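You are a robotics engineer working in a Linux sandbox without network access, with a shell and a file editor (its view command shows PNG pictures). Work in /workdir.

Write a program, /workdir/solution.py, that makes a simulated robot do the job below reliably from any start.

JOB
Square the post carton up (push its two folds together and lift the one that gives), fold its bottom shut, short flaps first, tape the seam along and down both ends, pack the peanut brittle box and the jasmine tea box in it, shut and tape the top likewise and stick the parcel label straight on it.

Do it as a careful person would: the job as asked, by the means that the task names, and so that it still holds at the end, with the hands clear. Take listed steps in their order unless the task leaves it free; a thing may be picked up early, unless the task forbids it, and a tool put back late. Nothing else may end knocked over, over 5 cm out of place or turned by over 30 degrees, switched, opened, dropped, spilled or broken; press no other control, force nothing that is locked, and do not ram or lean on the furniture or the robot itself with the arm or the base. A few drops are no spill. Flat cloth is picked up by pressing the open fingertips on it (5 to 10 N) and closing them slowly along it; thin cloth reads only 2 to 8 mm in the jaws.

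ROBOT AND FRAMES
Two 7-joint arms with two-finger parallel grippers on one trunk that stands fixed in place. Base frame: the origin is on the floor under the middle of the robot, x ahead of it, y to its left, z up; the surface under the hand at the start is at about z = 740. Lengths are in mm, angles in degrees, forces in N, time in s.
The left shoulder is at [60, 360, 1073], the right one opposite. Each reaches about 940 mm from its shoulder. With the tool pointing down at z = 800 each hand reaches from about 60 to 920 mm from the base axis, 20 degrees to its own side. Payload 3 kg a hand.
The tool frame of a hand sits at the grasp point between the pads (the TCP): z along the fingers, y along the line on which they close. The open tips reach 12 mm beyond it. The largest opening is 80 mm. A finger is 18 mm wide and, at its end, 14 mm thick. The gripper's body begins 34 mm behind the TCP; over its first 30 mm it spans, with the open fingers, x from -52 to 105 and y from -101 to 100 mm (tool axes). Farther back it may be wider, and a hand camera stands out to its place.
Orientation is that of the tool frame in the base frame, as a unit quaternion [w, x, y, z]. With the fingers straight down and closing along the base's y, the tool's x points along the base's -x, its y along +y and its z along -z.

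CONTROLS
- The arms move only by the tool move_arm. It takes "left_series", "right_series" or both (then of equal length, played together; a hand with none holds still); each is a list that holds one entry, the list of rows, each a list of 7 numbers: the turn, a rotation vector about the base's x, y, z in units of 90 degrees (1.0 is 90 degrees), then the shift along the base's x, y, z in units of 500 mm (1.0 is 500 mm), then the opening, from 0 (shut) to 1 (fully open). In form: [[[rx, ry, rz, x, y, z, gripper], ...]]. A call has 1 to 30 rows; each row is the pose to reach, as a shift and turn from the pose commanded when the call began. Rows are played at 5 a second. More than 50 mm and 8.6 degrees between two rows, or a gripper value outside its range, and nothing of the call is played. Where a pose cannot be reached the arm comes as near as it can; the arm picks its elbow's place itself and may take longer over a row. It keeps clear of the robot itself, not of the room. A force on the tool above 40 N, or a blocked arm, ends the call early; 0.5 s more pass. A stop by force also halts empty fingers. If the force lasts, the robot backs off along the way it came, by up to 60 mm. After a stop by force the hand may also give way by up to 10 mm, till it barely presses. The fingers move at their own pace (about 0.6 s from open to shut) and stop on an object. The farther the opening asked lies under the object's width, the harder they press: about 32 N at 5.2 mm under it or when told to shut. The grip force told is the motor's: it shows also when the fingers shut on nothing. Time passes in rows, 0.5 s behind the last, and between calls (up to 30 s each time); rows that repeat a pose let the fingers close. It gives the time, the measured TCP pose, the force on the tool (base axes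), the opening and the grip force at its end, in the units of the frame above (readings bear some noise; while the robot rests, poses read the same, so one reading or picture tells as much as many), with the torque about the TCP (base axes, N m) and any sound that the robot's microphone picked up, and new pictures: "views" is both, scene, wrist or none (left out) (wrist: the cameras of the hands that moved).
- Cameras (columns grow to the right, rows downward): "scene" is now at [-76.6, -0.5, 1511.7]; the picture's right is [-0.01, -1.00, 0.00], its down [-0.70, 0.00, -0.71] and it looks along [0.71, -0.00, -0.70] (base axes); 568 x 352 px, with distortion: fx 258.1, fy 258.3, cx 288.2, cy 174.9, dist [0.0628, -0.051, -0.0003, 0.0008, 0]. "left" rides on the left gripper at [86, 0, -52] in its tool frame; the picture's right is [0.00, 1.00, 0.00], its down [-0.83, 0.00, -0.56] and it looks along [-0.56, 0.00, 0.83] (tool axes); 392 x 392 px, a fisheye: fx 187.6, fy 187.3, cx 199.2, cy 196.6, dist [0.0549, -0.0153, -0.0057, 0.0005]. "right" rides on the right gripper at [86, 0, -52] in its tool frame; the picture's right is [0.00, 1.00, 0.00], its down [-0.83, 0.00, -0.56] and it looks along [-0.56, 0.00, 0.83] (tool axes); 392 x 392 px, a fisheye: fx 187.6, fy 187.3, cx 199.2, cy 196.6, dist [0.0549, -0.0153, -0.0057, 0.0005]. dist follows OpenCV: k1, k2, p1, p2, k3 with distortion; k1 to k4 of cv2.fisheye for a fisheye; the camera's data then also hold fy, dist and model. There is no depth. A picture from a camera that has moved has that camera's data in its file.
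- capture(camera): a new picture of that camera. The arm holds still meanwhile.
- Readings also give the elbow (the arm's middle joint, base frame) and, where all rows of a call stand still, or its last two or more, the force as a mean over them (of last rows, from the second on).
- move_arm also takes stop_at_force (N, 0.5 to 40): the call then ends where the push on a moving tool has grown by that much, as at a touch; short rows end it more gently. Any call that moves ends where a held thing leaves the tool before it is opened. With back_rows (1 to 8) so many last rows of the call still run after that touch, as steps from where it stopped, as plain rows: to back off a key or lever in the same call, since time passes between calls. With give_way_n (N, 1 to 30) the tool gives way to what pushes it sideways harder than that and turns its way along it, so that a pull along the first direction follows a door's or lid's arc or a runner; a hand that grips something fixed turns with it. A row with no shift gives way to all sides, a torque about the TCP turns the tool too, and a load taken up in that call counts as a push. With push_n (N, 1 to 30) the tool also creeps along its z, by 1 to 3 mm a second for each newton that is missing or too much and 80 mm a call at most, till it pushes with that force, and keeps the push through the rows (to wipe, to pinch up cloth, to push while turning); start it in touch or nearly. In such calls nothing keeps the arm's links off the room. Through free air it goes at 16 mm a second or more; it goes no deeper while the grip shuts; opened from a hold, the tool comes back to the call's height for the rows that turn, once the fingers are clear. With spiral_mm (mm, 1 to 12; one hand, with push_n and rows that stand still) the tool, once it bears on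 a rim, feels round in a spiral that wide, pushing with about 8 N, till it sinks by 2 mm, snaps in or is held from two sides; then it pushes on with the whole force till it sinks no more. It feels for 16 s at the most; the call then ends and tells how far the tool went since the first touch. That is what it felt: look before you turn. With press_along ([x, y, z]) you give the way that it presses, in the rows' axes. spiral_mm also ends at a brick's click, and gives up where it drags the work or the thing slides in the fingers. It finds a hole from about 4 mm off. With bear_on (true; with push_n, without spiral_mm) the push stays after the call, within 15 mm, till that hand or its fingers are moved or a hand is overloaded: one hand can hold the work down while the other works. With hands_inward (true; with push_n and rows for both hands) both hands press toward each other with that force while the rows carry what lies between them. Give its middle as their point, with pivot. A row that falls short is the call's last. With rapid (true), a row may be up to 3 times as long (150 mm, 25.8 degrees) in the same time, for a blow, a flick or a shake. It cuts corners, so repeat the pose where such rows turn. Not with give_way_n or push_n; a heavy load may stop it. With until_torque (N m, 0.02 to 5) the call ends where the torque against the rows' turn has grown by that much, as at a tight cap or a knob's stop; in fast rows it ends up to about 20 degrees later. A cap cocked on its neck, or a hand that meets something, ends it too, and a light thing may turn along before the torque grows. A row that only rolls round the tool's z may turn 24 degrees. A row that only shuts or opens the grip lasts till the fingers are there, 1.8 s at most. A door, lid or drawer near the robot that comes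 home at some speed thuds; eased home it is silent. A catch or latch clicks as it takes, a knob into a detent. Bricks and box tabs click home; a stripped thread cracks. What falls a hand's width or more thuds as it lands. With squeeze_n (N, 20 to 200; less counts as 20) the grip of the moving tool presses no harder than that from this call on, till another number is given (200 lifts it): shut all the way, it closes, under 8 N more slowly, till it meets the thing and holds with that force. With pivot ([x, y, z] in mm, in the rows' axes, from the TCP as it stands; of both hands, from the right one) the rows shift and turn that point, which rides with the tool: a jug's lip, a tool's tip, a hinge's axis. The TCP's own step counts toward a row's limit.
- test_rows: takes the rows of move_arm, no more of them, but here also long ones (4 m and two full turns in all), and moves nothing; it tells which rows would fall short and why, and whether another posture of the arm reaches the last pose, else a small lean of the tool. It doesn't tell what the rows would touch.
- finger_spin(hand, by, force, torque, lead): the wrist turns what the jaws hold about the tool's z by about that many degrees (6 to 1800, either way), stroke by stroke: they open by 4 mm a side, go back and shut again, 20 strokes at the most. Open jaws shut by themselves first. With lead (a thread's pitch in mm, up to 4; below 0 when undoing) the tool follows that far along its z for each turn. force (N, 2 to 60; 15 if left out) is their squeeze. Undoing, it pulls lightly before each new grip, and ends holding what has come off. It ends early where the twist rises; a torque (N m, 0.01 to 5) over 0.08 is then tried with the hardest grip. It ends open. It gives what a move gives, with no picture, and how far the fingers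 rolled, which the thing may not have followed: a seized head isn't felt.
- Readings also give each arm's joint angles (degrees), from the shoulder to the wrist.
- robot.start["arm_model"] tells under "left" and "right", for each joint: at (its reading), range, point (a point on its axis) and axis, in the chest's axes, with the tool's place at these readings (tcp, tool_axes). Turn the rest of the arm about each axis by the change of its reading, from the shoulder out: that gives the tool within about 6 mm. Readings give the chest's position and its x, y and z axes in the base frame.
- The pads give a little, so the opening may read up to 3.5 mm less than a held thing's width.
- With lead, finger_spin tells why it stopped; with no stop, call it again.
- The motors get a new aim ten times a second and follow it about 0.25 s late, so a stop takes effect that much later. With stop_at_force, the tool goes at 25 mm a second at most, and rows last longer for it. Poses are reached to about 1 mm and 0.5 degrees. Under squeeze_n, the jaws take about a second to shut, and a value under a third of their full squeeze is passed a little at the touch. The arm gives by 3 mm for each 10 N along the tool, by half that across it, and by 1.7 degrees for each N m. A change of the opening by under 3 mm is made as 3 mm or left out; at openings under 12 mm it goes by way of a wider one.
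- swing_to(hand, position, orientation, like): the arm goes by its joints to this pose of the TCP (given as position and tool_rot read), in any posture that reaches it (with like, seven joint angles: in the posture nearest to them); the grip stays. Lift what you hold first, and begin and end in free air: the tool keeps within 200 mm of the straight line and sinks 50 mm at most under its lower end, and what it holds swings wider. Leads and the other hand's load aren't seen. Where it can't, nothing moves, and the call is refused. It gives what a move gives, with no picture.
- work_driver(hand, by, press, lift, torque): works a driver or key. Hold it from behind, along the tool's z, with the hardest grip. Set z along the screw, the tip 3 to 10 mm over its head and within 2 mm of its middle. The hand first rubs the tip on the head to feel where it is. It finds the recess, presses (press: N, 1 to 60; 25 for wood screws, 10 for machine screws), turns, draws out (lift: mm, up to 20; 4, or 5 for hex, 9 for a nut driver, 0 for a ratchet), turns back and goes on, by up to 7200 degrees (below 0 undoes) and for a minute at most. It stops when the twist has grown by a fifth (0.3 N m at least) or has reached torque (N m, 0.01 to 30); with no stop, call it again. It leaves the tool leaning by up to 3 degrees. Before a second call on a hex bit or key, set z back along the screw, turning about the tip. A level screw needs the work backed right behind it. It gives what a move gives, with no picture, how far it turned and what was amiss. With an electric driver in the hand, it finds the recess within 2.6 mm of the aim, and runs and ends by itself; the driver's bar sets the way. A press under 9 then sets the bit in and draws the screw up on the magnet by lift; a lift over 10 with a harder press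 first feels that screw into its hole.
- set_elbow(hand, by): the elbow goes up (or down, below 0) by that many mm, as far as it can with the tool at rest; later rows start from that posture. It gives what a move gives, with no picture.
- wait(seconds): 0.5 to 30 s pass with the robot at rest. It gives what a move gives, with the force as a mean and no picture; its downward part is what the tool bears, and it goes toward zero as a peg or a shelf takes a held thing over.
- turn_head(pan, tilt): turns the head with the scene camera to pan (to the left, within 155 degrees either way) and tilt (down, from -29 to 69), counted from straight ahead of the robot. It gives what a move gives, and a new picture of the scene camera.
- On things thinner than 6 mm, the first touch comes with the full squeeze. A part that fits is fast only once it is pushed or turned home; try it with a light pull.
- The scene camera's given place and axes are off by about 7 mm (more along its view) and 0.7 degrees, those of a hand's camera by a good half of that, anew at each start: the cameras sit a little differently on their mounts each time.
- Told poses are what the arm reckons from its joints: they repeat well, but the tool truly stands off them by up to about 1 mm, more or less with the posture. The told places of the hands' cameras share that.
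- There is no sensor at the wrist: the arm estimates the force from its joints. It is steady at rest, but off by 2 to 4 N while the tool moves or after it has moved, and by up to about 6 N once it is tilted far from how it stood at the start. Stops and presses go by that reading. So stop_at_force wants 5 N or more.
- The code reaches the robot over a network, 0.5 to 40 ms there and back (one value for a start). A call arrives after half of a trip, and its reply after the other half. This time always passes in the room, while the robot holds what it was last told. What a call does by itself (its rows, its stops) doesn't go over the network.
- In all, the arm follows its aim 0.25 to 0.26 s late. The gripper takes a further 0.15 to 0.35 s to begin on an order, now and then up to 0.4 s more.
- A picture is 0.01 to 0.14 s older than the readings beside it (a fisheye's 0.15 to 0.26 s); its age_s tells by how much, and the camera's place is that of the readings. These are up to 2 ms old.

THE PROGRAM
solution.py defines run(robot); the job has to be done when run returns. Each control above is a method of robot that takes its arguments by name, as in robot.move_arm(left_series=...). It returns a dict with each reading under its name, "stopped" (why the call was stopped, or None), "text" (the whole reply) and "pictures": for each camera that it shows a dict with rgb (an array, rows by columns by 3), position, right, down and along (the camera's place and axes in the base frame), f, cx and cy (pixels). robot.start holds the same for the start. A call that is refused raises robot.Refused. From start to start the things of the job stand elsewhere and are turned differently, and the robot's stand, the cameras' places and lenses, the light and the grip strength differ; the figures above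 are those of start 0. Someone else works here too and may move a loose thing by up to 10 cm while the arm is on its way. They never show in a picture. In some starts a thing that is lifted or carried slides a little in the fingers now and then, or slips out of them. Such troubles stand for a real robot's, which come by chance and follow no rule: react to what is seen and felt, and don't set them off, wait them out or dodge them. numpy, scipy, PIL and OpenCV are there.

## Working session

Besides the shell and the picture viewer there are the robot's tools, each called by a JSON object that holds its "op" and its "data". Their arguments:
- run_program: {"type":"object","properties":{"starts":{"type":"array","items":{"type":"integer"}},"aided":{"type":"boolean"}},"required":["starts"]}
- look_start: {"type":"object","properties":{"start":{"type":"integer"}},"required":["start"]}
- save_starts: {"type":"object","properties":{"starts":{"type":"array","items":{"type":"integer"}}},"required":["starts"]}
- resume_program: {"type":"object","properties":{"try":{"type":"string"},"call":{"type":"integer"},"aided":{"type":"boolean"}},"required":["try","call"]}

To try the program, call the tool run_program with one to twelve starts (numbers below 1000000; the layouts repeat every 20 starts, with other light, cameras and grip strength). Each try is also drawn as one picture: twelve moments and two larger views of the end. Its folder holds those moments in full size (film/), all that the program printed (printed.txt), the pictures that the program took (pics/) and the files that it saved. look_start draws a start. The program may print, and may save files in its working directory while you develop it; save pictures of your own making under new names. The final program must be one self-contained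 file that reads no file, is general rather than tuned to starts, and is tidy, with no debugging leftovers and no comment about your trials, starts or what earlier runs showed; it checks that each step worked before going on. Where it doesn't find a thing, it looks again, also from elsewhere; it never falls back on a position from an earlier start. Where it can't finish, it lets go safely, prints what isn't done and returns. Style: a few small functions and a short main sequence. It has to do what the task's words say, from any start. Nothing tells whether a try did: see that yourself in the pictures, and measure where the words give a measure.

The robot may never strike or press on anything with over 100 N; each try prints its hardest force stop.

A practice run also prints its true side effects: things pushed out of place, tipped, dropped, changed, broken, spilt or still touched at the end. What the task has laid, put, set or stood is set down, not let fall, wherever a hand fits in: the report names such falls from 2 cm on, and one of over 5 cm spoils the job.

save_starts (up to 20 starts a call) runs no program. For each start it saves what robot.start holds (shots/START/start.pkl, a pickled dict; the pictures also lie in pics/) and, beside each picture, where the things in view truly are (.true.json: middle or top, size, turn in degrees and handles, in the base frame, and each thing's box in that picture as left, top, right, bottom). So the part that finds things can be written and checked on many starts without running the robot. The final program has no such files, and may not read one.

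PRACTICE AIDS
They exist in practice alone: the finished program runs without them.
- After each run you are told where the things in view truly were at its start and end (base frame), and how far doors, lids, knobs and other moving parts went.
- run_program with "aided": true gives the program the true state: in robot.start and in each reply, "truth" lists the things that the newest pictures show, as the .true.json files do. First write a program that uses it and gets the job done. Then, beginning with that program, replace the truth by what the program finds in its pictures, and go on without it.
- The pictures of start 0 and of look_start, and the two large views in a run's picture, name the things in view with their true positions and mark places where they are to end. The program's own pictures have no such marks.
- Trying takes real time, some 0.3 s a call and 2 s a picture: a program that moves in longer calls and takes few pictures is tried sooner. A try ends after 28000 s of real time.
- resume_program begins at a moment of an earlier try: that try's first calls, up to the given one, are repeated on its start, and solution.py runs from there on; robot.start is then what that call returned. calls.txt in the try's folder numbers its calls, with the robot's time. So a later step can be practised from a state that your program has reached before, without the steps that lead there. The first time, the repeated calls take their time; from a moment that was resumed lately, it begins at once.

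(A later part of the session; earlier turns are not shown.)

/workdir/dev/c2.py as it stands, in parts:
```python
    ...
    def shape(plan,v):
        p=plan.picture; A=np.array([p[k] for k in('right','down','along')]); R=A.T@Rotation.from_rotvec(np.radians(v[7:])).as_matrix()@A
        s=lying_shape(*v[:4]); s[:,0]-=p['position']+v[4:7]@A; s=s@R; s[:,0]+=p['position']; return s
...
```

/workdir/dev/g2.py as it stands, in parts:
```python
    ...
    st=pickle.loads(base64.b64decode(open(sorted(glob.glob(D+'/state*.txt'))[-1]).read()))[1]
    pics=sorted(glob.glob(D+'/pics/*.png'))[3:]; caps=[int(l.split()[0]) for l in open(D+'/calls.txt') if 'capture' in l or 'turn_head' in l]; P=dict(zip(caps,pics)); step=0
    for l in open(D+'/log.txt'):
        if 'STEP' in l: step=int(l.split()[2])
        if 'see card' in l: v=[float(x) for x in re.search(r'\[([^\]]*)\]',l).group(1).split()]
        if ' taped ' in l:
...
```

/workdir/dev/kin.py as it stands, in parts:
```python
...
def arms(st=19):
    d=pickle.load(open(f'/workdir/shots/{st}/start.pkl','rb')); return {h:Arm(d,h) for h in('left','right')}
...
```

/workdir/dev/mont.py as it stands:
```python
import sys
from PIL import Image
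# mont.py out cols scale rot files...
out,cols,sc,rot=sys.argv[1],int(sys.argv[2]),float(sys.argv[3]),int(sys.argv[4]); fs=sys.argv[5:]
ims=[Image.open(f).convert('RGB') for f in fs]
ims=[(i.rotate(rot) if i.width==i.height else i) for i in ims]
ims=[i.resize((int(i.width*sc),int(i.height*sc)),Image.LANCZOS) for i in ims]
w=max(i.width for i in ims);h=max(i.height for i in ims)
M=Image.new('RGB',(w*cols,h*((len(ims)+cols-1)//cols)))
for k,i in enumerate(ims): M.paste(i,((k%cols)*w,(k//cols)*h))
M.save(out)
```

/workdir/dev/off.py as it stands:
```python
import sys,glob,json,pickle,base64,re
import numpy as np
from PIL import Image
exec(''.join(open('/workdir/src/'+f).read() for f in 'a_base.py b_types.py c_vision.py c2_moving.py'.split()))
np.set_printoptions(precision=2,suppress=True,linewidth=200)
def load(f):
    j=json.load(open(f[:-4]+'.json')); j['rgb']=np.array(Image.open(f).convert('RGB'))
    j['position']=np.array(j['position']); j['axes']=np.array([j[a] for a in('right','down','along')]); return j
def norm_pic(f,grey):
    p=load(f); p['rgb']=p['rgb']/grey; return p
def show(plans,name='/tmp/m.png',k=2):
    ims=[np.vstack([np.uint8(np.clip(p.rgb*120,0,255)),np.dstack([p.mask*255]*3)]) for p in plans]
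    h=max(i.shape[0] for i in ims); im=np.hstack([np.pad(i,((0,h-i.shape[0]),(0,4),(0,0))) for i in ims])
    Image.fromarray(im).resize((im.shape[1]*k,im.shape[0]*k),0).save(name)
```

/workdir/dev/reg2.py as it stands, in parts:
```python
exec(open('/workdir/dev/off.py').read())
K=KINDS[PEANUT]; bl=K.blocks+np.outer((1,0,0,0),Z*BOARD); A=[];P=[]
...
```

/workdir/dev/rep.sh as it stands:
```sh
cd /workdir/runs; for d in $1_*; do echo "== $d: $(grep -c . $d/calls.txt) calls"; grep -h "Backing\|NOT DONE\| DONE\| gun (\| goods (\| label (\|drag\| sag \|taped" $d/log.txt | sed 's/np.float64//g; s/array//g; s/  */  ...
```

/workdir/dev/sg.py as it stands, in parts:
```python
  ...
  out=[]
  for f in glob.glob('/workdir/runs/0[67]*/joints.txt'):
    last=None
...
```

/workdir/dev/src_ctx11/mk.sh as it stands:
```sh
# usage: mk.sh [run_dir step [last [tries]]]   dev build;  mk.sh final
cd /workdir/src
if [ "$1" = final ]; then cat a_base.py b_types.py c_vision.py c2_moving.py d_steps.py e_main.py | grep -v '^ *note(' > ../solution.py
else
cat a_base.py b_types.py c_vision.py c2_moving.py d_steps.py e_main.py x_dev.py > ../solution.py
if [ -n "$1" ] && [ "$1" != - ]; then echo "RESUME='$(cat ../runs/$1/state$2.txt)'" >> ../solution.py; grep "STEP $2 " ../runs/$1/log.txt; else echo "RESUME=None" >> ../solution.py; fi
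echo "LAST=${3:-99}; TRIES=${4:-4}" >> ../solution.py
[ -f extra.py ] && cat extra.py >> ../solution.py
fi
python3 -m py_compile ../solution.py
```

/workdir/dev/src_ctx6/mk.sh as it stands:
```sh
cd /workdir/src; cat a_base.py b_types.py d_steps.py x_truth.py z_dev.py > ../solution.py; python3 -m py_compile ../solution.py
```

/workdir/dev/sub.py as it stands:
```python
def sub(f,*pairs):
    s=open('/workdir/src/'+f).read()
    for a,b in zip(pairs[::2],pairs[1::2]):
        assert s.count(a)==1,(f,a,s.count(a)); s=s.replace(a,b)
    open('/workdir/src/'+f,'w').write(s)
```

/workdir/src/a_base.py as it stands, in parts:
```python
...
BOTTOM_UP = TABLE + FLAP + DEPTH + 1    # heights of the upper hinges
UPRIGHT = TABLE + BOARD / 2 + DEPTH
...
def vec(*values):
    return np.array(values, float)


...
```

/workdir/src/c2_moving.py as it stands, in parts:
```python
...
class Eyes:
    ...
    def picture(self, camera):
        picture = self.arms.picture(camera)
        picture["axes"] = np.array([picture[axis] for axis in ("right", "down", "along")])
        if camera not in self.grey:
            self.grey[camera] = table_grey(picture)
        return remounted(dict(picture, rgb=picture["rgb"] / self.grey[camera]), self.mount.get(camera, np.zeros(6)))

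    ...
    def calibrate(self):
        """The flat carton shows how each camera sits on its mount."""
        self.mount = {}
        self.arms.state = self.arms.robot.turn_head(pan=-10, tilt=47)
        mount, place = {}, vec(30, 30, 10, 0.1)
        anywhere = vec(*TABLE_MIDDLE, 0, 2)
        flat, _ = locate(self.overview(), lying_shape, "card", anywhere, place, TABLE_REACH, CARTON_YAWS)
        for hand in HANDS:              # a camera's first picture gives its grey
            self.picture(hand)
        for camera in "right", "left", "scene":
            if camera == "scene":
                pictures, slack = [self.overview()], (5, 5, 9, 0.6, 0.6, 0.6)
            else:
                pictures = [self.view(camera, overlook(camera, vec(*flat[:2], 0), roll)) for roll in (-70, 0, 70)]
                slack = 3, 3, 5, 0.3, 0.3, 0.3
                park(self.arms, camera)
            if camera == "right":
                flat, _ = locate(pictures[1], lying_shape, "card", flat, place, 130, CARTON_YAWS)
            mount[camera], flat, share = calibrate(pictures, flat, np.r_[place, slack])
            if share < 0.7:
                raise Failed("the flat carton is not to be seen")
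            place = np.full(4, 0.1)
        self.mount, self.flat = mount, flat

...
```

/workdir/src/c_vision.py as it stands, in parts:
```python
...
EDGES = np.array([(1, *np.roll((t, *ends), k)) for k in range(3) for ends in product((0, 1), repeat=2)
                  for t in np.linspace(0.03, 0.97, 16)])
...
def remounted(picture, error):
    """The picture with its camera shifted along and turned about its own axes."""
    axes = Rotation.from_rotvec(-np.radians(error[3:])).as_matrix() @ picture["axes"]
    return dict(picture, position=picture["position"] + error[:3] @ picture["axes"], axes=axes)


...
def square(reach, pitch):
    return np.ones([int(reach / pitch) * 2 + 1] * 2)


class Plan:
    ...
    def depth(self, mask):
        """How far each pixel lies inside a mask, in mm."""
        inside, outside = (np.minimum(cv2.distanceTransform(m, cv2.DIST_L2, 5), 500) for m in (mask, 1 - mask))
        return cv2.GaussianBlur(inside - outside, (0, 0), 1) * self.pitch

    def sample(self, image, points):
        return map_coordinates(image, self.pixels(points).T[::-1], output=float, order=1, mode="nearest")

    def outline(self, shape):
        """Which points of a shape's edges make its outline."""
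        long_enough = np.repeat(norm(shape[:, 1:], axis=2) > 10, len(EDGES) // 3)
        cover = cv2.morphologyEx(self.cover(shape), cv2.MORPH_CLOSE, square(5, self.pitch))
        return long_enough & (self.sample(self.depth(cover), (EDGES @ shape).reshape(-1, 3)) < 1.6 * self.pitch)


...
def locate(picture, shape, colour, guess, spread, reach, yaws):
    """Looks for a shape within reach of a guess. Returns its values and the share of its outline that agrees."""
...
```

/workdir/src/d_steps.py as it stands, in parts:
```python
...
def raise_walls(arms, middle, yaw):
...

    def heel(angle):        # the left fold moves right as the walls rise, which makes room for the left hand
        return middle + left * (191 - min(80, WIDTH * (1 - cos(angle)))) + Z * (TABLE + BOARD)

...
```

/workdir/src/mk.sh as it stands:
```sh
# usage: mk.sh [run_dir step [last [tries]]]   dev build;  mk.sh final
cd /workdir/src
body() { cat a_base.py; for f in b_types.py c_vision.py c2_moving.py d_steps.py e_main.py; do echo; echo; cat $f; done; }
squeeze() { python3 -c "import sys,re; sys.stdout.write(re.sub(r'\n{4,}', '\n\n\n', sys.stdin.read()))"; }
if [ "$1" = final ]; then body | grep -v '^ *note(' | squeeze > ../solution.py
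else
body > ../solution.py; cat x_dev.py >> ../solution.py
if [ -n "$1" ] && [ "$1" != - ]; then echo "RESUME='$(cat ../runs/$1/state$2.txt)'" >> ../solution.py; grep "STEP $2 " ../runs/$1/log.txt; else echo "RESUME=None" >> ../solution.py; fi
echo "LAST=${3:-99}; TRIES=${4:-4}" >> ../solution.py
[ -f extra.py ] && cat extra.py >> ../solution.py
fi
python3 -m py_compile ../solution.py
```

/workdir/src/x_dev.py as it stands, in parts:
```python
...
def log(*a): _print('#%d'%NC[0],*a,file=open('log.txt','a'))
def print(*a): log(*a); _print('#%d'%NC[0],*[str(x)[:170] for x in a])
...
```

View /tmp/m.png

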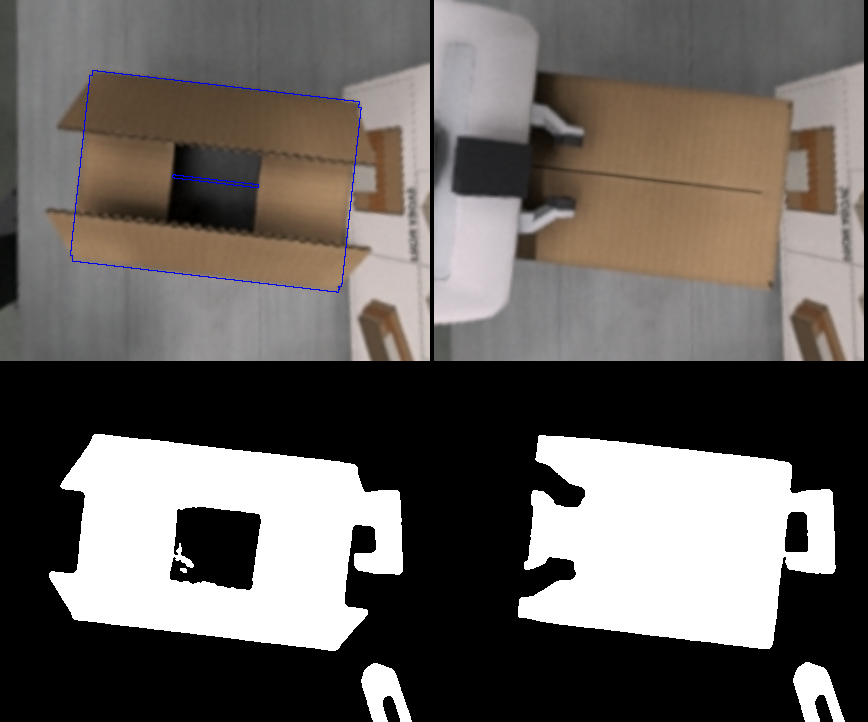

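```bash
cd /workdir/dev; python3 - <<'E'
from sub import sub
sub('c_vision.py', '''        """Which points of a shape's edges make its outline."""
        long_enough = np.repeat(norm(shape[:, 1:], axis=2) > 10, len(EDGES) // 3)
        cover = cv2.morphologyEx(self.cover(shape), cv2.MORPH_CLOSE, square(5, self.pitch))
        return long_enough & (self.sample(self.depth(cover), (EDGES @ shape).reshape(-1, 3)) < 1.6 * self.pitch)''',
'''        """Which points of a shape's edges make its outline, less those that the left hand may hide."""
        points = (EDGES @ shape).reshape(-1, 3)
        long_enough = np.repeat(norm(shape[:, 1:], axis=2) > 10, len(EDGES) // 3)
        in_sight = norm(points - self.picture["left hand"], axis=1) > 100
        cover = cv2.morphologyEx(self.cover(shape), cv2.MORPH_CLOSE, square(5, self.pitch))
        return long_enough & in_sight & (self.sample(self.depth(cover), points) < 1.6 * self.pitch)''')
sub('c2_moving.py', '''        picture["axes"] = np.array([picture[axis] for axis in ("right", "down", "along")])
''', '''        picture["axes"] = np.array([picture[axis] for axis in ("right", "down", "along")])
        picture["left hand"] = self.arms.pose["left"][0]
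''')
E
sed -i "s/j\['position'\]=np.array(j\['position'\]);/j['position']=np.array(j['position']); j['left hand']=vec(380,330,1120);/" off.py
cat > /tmp/g.py <<'E'
exec(open('/workdir/dev/off.py').read())
import os
for f in sorted(glob.glob('/workdir/runs/09[78]_*/log.txt')+glob.glob('/workdir/runs/10[12]_*/log.txt')):
    d=os.path.dirname(f); L=open(f).read().split('\n')
    if not os.path.exists(d+'/state5.txt'): continue
    try: k,st,pose,nc=pickle.loads(base64.b64decode(open(d+'/state5.txt').read()))
    except Exception: continue
    for i,l in enumerate(L):
        if 'see card' in l and i+1<len(L) and 'see gun' in L[i+1] and '90, 90' in l:
            m=re.match(r'#(\d+)\s+see card \w+ \[(.*?)\] ([\d.]+) \[\[(.*?)\]',l)
            v=np.array(m[2].split(),float); t=np.array(m[4].split(','),float); n=int(m[1])
            hinge=BOTTOM_UP if abs(t[2])<90 else UPRIGHT; t[2]=(t[2]+90)%180-90
            caps=[int(x.split()[0]) for x in open(d+'/calls.txt') if 'capture' in x]
            pics=sorted(glob.glob(d+'/pics/*.png'),key=lambda x:int(os.path.basename(x).split('_')[0]))[3:]
            heads=[int(x.split()[0]) for x in open(d+'/calls.txt') if 'capture' in x or 'turn_head' in x]
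            pf=pics[heads.index(n)]
            J=[x for x in open(d+'/joints.txt') if int(x.split()[0])<=n][-1]; hand=np.array(eval(re.findall(r'\[.*?\]',J)[1]),float)
            p=remounted(norm_pic(pf,st['grey']['right']),st['mount']['right']); p['left hand']=hand
            out=[]
            for off in (0,0),(40,20),(-50,10):
                g=vec(t[0]+off[0],t[1]+off[1],t[2],90,90,90,90,90)
                w,q=locate(p,partial(standing_shape,hinge),'card',g,vec(30,30,10,3,10,10,10,10),130,t[2]+np.arange(-40,41,4))
                out.append('%s %.2f'%((w[:3]-t).round(1),q))
            print(d[-12:],n,'old',(v[:3]-t).round(1),*out)
E
python3 /tmp/g.py
```

```text
/097_start46 169 old [ 1.6  0.  -0.6] [ 1.5 -0.1 -0.3] 1.00 [ 1.6 -0.1 -0.4] 1.00 [ 1.6 -0.  -0.4] 1.00
/097_start46 417 old [ 2.  -0.2  0. ] [ 2.  -0.3  0. ] 1.00 [ 2.  -0.4  0. ] 1.00 [ 1.9 -0.4  0.1] 1.00
/097_start48 156 old [ 0.4  0.9 -0.4] [ 0.3  0.7 -0.3] 1.00 [ 0.4  0.8 -0.2] 1.00 [ 0.3  0.7 -0.2] 1.00
/097_start48 403 old [-0.2  1.  -0.4] [-0.3  0.8 -0.1] 1.00 [-0.3  0.6 -0.1] 1.00 [-0.3  0.6  0.1] 1.00
/097_start50 169 old [1.  1.2 0.4] [0.8 0.7 0.9] 1.00 [0.8 0.8 0.8] 1.00 [0.8 1.  0.6] 1.00
/097_start50 417 old [0.9 0.6 0.3] [0.8 0.3 0.6] 1.00 [0.9 0.3 0.6] 1.00 [1.  0.3 0.7] 1.00
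/097_start52 154 old [ 1.1  0.7 -0.2] [1.  0.7 0. ] 1.00 [0.9 0.6 0. ] 1.00 [ 0.9  0.8 -0. ] 1.00
/097_start52 401 old [1.  0.1 0. ] [ 1.  -0.2  0.3] 1.00 [ 1.  -0.   0.2] 1.00 [ 1.  -0.2  0.3] 1.00
/097_start53 169 old [-1.  -0.9  0.8] [-1.  -1.1  0.9] 1.00 [-0.9 -1.1  0.8] 1.00 [-1.1 -1.2  1.1] 1.00
/097_start53 417 old [-1.6 -0.2  0.6] [-1.6 -0.7  1.1] 1.00 [-1.6 -0.4  0.8] 1.00 [-1.7 -0.6  0.9] 1.00
/097_start54 154 old [ 1.4 -1.4  0.5] [ 1.3 -1.7  0.8] 1.00 [ 1.4 -1.5  0.7] 1.00 [ 1.3 -1.5  0.6] 1.00
/097_start54 403 old [ 2.3 -1.9  0.1] [ 2.3 -2.2  0.3] 1.00 [ 2.3 -2.2  0.2] 1.00 [ 2.3 -2.2  0.3] 1.00
/097_start55 169 old [-0.6 -0.6 -0.1] [-0.7 -0.9  0.1] 1.00 [-0.7 -0.8  0.1] 1.00 [-0.7 -1.1  0.3] 1.00
/097_start55 417 old [-0.7 -0.5  0.2] [-0.8 -0.7  0.4] 1.00 [-0.8 -0.7  0.3] 1.00 [-0.7 -0.7  0.4] 1.00
/097_start56 171 old [ 0.3 -1.2  0.1] [ 0.3 -1.2  0. ] 1.00 [ 0.3 -1.2  0.1] 1.00 [ 0.2 -1.3  0.2] 1.00
/097_start56 417 old [ 0.8 -0.8 -0.4] [ 0.9 -1.4  0. ] 1.00 [ 0.9 -1.2 -0.2] 1.00 [ 0.9 -1.3 -0.1] 1.00
/097_start57 186 old [ 1.2 -1.  -0.3] [ 1.  -1.3 -0.1] 1.00 [ 1.1 -1.1 -0.3] 1.00 [ 1.1 -0.9 -0.3] 1.00
/097_start57 435 old [1.1 0.2 0.4] [1.1 0.1 0.5] 1.00 [1.  0.1 0.5] 1.00 [1.  0.2 0.3] 1.00
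/097_start58 171 old [1.3 0.1 0. ] [ 1.2 -0.2 -0.1] 1.00 [ 1.2 -0.2  0. ] 1.00 [ 1.1 -0.2  0.1] 1.00
/097_start58 419 old [ 0.4 -0.2 -0.5] [ 0.3 -0.4 -0.3] 1.00 [ 0.4 -0.5 -0.2] 1.00 [ 0.5 -0.4 -0.3] 1.00
/097_start59 169 old [-1.1 -1.1  0.2] [-1.2 -1.2  0.3] 1.00 [-1.2 -1.3  0.4] 1.00 [-1.2 -1.3  0.3] 1.00
/097_start59 417 old [-1.2 -1.8  0. ] [-1.4 -2.   0.3] 1.00 [-1.4 -1.6  0. ] 1.00 [-1.3 -2.   0.3] 1.00
/098_start51 154 old [-0.3 -1.2 -0.5] [-18.9  47.9  46.9] 0.42 [ 32.  111.1  49.9] 0.37 [-54.7  33.3 -68.4] 0.37
/098_start51 401 old [ 0.2 -1.4 -0.1] [11.3  1.9  1.2] 0.88 [11.1  2.   1.2] 1.00 [11.   1.9  1.2] 0.98
101_start112 159 old [ 1.  -1.  -0.5] [ 1.1 -1.1 -0.3] 1.00 [ 1.  -0.9 -0.6] 1.00 [ 0.9 -0.8 -0.6] 1.00
102_start113 188 old [-1.4  0.5  0.7] [-1.4  0.2  1. ] 1.00 [-1.4  0.3  0.8] 1.00 [-1.4  0.4  0.6] 1.00
102_start129 172 old [14.9  2.2 -0.1] [ 0.4  0.6 -0.1] 0.98 [ 0.4  0.7 -0.2] 0.96 [ 0.2  0.6 -0.3] 0.96
```

```bash
cd /workdir/runs/098_start51; grep -n "capture\|turn_head" calls.txt | sed -n 1,12p | tr '\n' ';'; ls pics/*.png | head -20 | tr '\n' ' '; grep -c . calls.txt; tail -1 joints.txt | cut -c1-50; grep -n "see card" log.txt | sed -n 1,30p | cut -c1-150; grep -c "capture\|turn_head" calls.txt; ls pics/*.png | wc -l
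```

```text
1:1 1.1 s turn_head;6:6 7.3 s capture;7:7 7.7 s capture;8:8 7.8 s capture;11:11 12.0 s capture;14:14 14.7 s capture;17:17 17.6 s capture;22:22 24.9 s capture;25:25 28.9 s capture;28:28 32.3 s capture;31:31 37.7 s capture;32:32 37.9 s capture;pics/052_right.png pics/065_right.png pics/099_right.png pics/102_right.png pics/120_right.png pics/122_right.png pics/131_right.png pics/139_right.png pics/147_right.png pics/155_right.png pics/157_right.png pics/172_right.png pics/180_right.png pics/189_right.png pics/194_right.png pics/198_right.png pics/201_right.png pics/203_right.png pics/225_right.png pics/238_right.png 520
520 swing_to L [1, -43, 2, 150, 2, 73, 3] [380, 33
3:#42   see card fish [ 656.  -286.7  -18.7    2.8] 1.00 [[637.0, -201.0, -108.0]]
4:#52   see card fish [ 640.4 -288.8   -0.2    2.7] 1.00 [[596.0, -214.0, -90.0]]
5:#77   see card fish [ 637.8 -284.    -0.6   83.4] 0.88 [[596.0, -280.0, -90.0]]
7:#79   see card fish [ 642.6 -284.3   -0.5   83.6] 0.86 [[596.0, -280.0, -90.0]]
8:#94   see card fish [ 602.7 -239.1    6.7   82.7    1.2   -0.7   -0.7    0.2] 1.00 [[593.0, -240.0, 7.0], 0, 0, 0, 0]
10:#96   see card fish [ 602.3 -238.7    6.7   82.5    1.2   -1.1   -0.5   -0.2] 1.00 [[593.0, -240.0, 7.0], 0, 0, 0, 0]
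11:#103   see card fish [ 598.4 -238.3    5.    86.9    0.3   -1.3   51.3   -0.5] 0.99 [[596.0, -238.0, 5.0], 0, -2, 48, 0]
12:#110   see card fish [ 602.2 -240.3    5.    87.4    0.9   -2.2   49.5   56.3] 1.00 [[600.0, -240.0, 5.0], 0, -2, 48, 47]
13:#117   see card fish [ 603.3 -240.7    4.7   87.3    0.8   -1.8   69.1   49.6] 1.00 [[600.0, -240.0, 5.0], 0, -2, 66, 47]
14:#124   see card fish [ 602.8 -241.1    4.7   87.3    0.8   -1.9   69.    69. ] 1.00 [[600.0, -241.0, 5.0], 0, -1, 66, 64]
15:#126   see card fish [ 602.9 -241.     4.7   87.4    1.1   -2.1   68.7   68.9] 1.00 [[600.0, -241.0, 5.0], 0, -1, 66, 64]
16:#139   see card fish [ 602.7 -240.     3.8   87.6   40.5   -0.7   94.2   96.8] 1.00 [[600.0, -239.0, 4.0], 43, -1, 84, 89]
17:#146   see card fish [ 600.6 -238.3    3.4   89.8   35.    42.3   95.9   97. ] 0.96 [[601.0, -238.0, 4.0], 37, 43, 87, 86]
18:#154   see card fish [ 601.7 -241.2    3.5   89.8   79.8   88.1   90.    86.9] 0.73 [[602.0, -240.0, 4.0], 90, 90, 90, 90]
23:#198   see card fish [ 608.3 -239.7    4.8   89.8   88.2   89.1   88.    84.9] 0.85 [[609.0, -239.0, 5.0], 90, 90, 90, 90]
29:#207   see card fish [ 608.1 -239.7    4.9   89.7   86.7   88.3   85.9   81.9] 0.83 [[609.0, -239.0, 5.0], 90, 90, 90, 90]
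31:#223   see card fish [ 635.7 -236.5    6.1    0.6    1.     0.    -4.6] 0.91 [[681.0, -230.0, 96.0], 0, 1, 0]
32:#237   see card fish [ 606.8 -240.6   -4.1   90.2    0.2    1.3   -0.2    0.2] 1.00 [[607.0, -240.0, 176.0], 0, 1, 0, 0]
34:#239   see card fish [ 604.6 -241.4   -4.    90.1   -0.4    1.9    1.4   -1.5] 0.97 [[607.0, -240.0, 176.0], 0, 1, 0, 0]
35:#251   see card fish [ 606.1 -241.7   -4.3   90.   -30.5  -30.4   -0.2   -0.3] 0.99 [[607.0, -240.0, 176.0], -29, -31, 0, 0]
37:#253   see card fish [ 606.1 -241.5   -4.2   89.9  -30.6  -30.6   -0.2   -0.3] 0.99 [[607.0, -240.0, 176.0], -29, -31, 0, 0]
44:#281   see card fish [ 606.5 -241.4   -4.2   89.9  -30.2  -30.7   -0.1   -0.3] 1.00 [[607.0, -240.0, 176.0], -29, -31, 0, 0]
51:#307   see card fish [ 606.6 -241.7   -4.3   90.   -30.6  -30.8   -0.4   -0.3] 1.00 [[607.0, -240.0, 176.0], -29, -31, 0, 0]
52:#320   see card fish [ 606.5 -241.4   -4.6   90.    -7.9  -11.4   -0.2   -0.7] 1.00 [[607.0, -240.0, 176.0], -8, -11, 0, 0]
54:#322   see card fish [ 606.  -241.5   -4.7   90.1   -8.1  -11.2   -0.1   -0.6] 1.00 [[607.0, -240.0, 176.0], -8, -11, 0, 0]
55:#337   see card fish [ 604.7 -241.4    6.7   90.2   -7.9  -11.6   -0.2   -0.5] 1.00 [[605.0, -240.0, -173.0], -8, -11, 0, 0]
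57:#339   see card fish [ 604.8 -241.3    6.7   90.2   -7.7  -11.7   -0.1   -0.5] 1.00 [[605.0, -240.0, -173.0], -8, -11, 0, 0]
58:#347   see card fish [ 603.8 -241.1    6.9   90.    -7.   -12.4   46.3   -0.5] 1.00 [[605.0, -241.0, -173.0], -8, -11, 0, 48]
59:#355   see card fish [ 603.5 -241.9    6.9   90.2   -7.4  -11.9   45.4   45.9] 1.00 [[605.0, -241.0, -173.0], -8, -11, 48, 48]
60:#363   see card fish [ 604.  -241.8    6.9   90.    -7.4  -11.7   63.8   44.5] 1.00 [[604.0, -241.0, -173.0], -8, -11, 48, 66]
85
71
```

```bash
cd /workdir/runs; sed -n 186,232p 100_start113/calls.txt | tr '\n' ';'; echo; echo; sed -n 186,226p 102_start113/calls.txt | tr '\n' ';'; echo; awk '$1>=192 && $1<=204' 102_start113/joints.txt | cut -c1-10,75-230; ls 100_start113/pics | tail -50 | grep png | tr '\n' ' '; ls 100_start113/film
```

```text
186 358.4 s swing_to;187 359.7 s move_arm;188 361.0 s move_arm;189 364.5 s swing_to;190 366.6 s move_arm;191 369.9 s swing_to;192 371.1 s move_arm;193 371.1 s capture;194 373.1 s move_arm;195 376.6 s swing_to;196 377.6 s move_arm;197 378.5 s move_arm;198 382.9 s move_arm;199 385.2 s move_arm;200 386.3 s move_arm;201 386.4 s capture;202 388.4 s move_arm;203 392.3 s swing_to;204 393.4 s move_arm;205 393.5 s capture;206 394.9 s move_arm;207 398.2 s swing_to;208 399.4 s move_arm;209 401.4 s swing_to;210 401.4 s capture;211 403.9 s move_arm;212 403.9 s capture;213 405.1 s move_arm;214 407.2 s swing_to;215 407.2 s capture;216 409.8 s swing_to;217 410.9 s move_arm;218 410.9 s capture;219 412.1 s move_arm;220 414.6 s swing_to;221 414.6 s capture;222 417.2 s swing_to;223 418.4 s move_arm;224 418.4 s capture;225 419.6 s move_arm;226 422.2 s swing_to;227 422.2 s capture;228 424.7 s move_arm;229 424.7 s capture;230 425.9 s move_arm;231 427.8 s swing_to;232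 427.9 s capture;

186 355.1 s move_arm;187 356.2 s move_arm;188 356.3 s capture;189 358.4 s move_arm;190 362.3 s swing_to;191 363.4 s move_arm;192 363.5 s capture;193 365.2 s move_arm;194 367.8 s move_arm;195 369.6 s move_arm;196 369.7 s capture;197 371.6 s move_arm;198 373.4 s move_arm;199 373.4 s capture;200 380.0 s move_arm;201 380.0 s capture;202 383.6 s move_arm;203 386.3 s move_arm;204 392.8 s move_arm;205 395.8 s move_arm;206 398.5 s move_arm;207 400.2 s move_arm;208 405.8 s swing_to;209 407.6 s move_arm;210 409.9 s move_arm;211 412.2 s move_arm;212 418.8 s move_arm;213 423.3 s move_arm;214 429.9 s move_arm;215 436.4 s move_arm;216 438.8 s move_arm;217 443.9 s move_arm;218 446.2 s move_arm;219 448.5 s move_arm;220 448.5 s capture;221 453.9 s move_arm;222 456.4 s move_arm;223 458.4 s move_arm;224 460.3 s move_arm;225 461.8 s move_arm;226 463.0 s move_arm;
193 move_a w40.0 R [-31, 34, 0, 109, 0, 36, -59] [592, -695, 819] F[-1, 2, -1] w49.7  
194 move_a w40.0 R [-31, 40, 0, 107, 0, 31, -59] [592, -695, 769] F[0, 1, 0] w49.7  
195 move_a w40.0 R [-31, 40, 0, 107, 0, 31, -59] [592, -695, 769] F[0, 2, 2] w21.9  
197 move_a w40.0 R [-31, 35, 0, 108, 0, 35, -59] [592, -696, 809] F[-1, 1, -4] w21.9  
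198 move_a] w40.0 R [-31, 25, 0, 109, 0, 44, -59] [592, -696, 899] F[0, 0, -5] w21.9  
200 move_a w40.0 R [-30, 33, 9, 84, 71, 113, 49] [680, -387, 1144] F[-1, 0, -6] w21.9  
202 move_a w40.0 R [-16, 43, 14, 82, 74, 94, 44] [738, -218, 1043] F[-2, -1, -5] w21.9  
203 move_a w40.0 R [-17, 39, 14, 89, 74, 94, 40] [717, -222, 1043] F[4, 1, -5] w22.3  
204 move_a w40.0 R [-21, 25, 15, 103, 75, 97, 30] [657, -228, 1104] F[-3, 0, 2] w22.1  
271_scene.png 276_right.png 285_right.png 289_right.png 294_scene.png 296_right.png 299_scene.png 302_right.png 305_scene.png 308_right.png 311_scene.png 313_right.png 316_scene.png 321_right.png 329_right.png 334_right.png 339_scene.png 341_right.png 344_scene.png 347_right.png 350_scene.png 353_right.png 356_scene.png 358_right.png 361_scene.png 00_0s.png
01_26s.png
02_66s.png
03_103s.png
04_152s.png
05_239s.png
06_330s.png
07_428s.png
08_472s.png
09_493s.png
10_544s.png
11_559s.png
```

```bash
cd /workdir/runs; grep -n wait 100_start113/calls.txt; sed -n 160,186p 100_start113/calls.txt | tr '\n' ';'; echo; ls 100_start113/pics | grep png | tr '\n' ' '; grep -n "STEP\|drag\|goods" 102_start113/log.txt
```

```text
185:185 355.6 s wait
233:233 429.5 s wait
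277:277 494.5 s wait
321:321 559.2 s wait
160 301.5 s move_arm;161 303.3 s move_arm;162 308.9 s move_arm;163 312.0 s move_arm;164 313.3 s move_arm;165 313.3 s capture;166 314.9 s move_arm;167 321.1 s swing_to;168 322.2 s move_arm;169 323.2 s move_arm;170 327.5 s move_arm;171 329.9 s move_arm;172 331.0 s move_arm;173 331.0 s capture;174 333.0 s move_arm;175 336.9 s swing_to;176 338.1 s move_arm;177 338.1 s capture;178 339.9 s move_arm;179 342.4 s move_arm;180 344.2 s move_arm;181 344.2 s capture;182 346.2 s move_arm;183 347.9 s move_arm;184 354.1 s move_arm;185 355.6 s wait;186 358.4 s swing_to;
000_left.png 000_right.png 000_scene.png 001_scene.png 007_scene.png 008_left.png 009_right.png 012_right.png 016_right.png 019_right.png 025_left.png 029_left.png 032_left.png 036_scene.png 037_scene.png 042_right.png 045_left.png 064_left.png 066_left.png 074_right.png 087_right.png 120_right.png 122_right.png 140_right.png 142_right.png 150_right.png 159_right.png 167_right.png 175_right.png 177_right.png 192_right.png 200_right.png 209_right.png 213_right.png 217_right.png 231_right.png 240_right.png 244_right.png 249_scene.png 251_right.png 254_scene.png 257_right.png 260_scene.png 263_right.png 266_scene.png 268_right.png 271_scene.png 276_right.png 285_right.png 289_right.png 294_scene.png 296_right.png 299_scene.png 302_right.png 305_scene.png 308_right.png 311_scene.png 313_right.png 316_scene.png 321_right.png 329_right.png 334_right.png 339_scene.png 341_right.png 344_scene.png 347_right.png 350_scene.png 353_right.png 356_scene.png 358_right.png 361_scene.png 1:#0 STEP 0 look round
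11:#32 STEP 1 move the gun out of the way
13:#36 STEP 2 make room for the work
16:#39 drag pea [-82.4 111.5   0. ] 0.0 [  0.   0. 773.] [ 0. -1.] 20
17:#45 goods (array([ 2.9,  0.5, 15. ]), 0) 50.1 7.1
20:#58 STEP 3 square the carton up
24:#97 STEP 4 stand it bottom up
27:#114 STEP 5 shut and tape the bottom
```

```bash
cd /workdir/runs; for d in 099_* 100_*; do [ -s $d/printed.txt ] && echo "$d: $(cut -c1-110 $d/printed.txt | tr '\n' ';') $(grep wait $d/calls.txt | tr '\n' ';')"; done; grep -l "left the tool" */log.txt | while read f; do echo $f $(grep "left the tool" $f | cut -c1-70); done; python3 ../dev/mont.py /tmp/m.png 3 1 0 100_start113/pics/{217_right,231_right,240_right,244_right,249_scene,251_right}.png
```

```text
099_start101: Backing off: the peanut brittle box is not to be seen;Backing off: the peanut brittle box is not to be seen;Backing off: the peanut brittle box is not to be seen;Backing off: the peanut brittle box is not to be seen;Not done: make room for the work; square the carton up; stand it bottom up; shut and tape the bottom; roll the; 67 77.8 s wait;98 112.0 s wait;129 147.6 s wait;160 185.4 s wait;
099_start110: Backing off: stopped in row 5 (right hand): the held thing left the tool; the commanded pose is now the measur;Backing off: stopped in row 10 (left hand): the held thing left the tool; the commanded pose is now the measur; 183 337.1 s wait;313 635.9 s wait;
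100_start112: Backing off: the tape has not taken; 472 999.7 s wait;
100_start113: Backing off: stopped in row 29 (right hand): the held thing left the tool; the commanded pose is now the measu;Backing off: the tape gun is not to be seen;Backing off: the tape gun is not to be seen;Backing off: the tape gun is not to be seen;Not done: shut and tape the bottom; roll the carton onto its end; stand it upright; spread its flaps; pack the; 185 355.6 s wait;233 429.5 s wait;277 494.5 s wait;321 559.2 s wait;
100_start116: Backing off: stopped in row 7 (left hand): the force on the tool changed by as much as was asked; the commande; 44 57.6 s wait;
100_start119: Backing off: stopped (left hand): the held thing left the tool; the commanded pose is now the measured one; 315 652.2 s wait;
100_start121: Backing off: the jasmine tea box is not between the fingers; 315 648.0 s wait;
100_start129: Backing off: the tape has not taken;Backing off: the tape has not taken;Backing off: the tape has not taken;Backing off: the tape has not taken;Not done: shut and tape the bottom; roll the carton onto its end; stand it upright; spread its flaps; pack the; 219 434.9 s wait;279 579.5 s wait;338 721.8 s wait;398 864.8 s wait;
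073_start29/log.txt #38 Backing off: stopped in row 6 (right hand): the held thing left th
073_start30/log.txt #42 Backing off: stopped in row 21 (left hand): the held thing left th #194 Backing off: stopped in row 4 (right hand): the held thing left t
077_start30/log.txt #212 Backing off: stopped in row 4 (right hand): the held thing left t #484 Backing off: stopped in row 7 (right hand): the held thing left t
090_start44/log.txt #295 Backing off: stopped in row 5 (left hand): the held thing left th
090_start46/log.txt #42 Backing off: stopped in row 24 (left hand): the held thing left th #60 Backing off: stopped in row 3 (left hand): the held thing left the
091_start46/log.txt #33 48 46.4 18.0 [-0.7, 0.5, 0.4] stopped in row 3 (left hand): the he stopped in row 3 (left hand): the held thing left the tool; the comman
```

View /tmp/m.png

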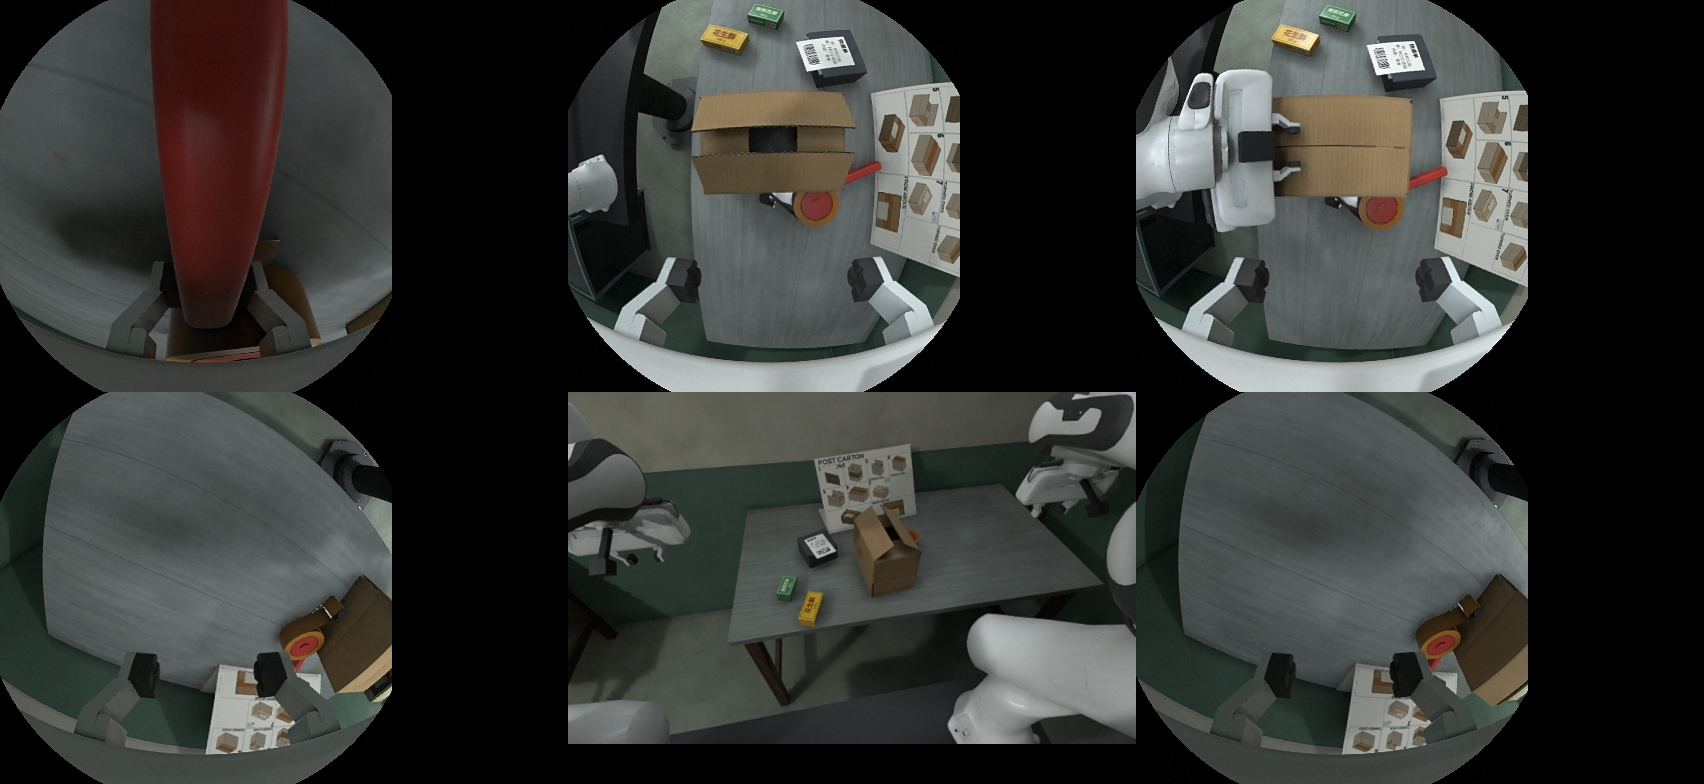

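```bash
cd /workdir/src; sh mk.sh; df -h /workdir | tail -1
```

```text
/dev/vda        252G  3.5G   78G   5% /
```

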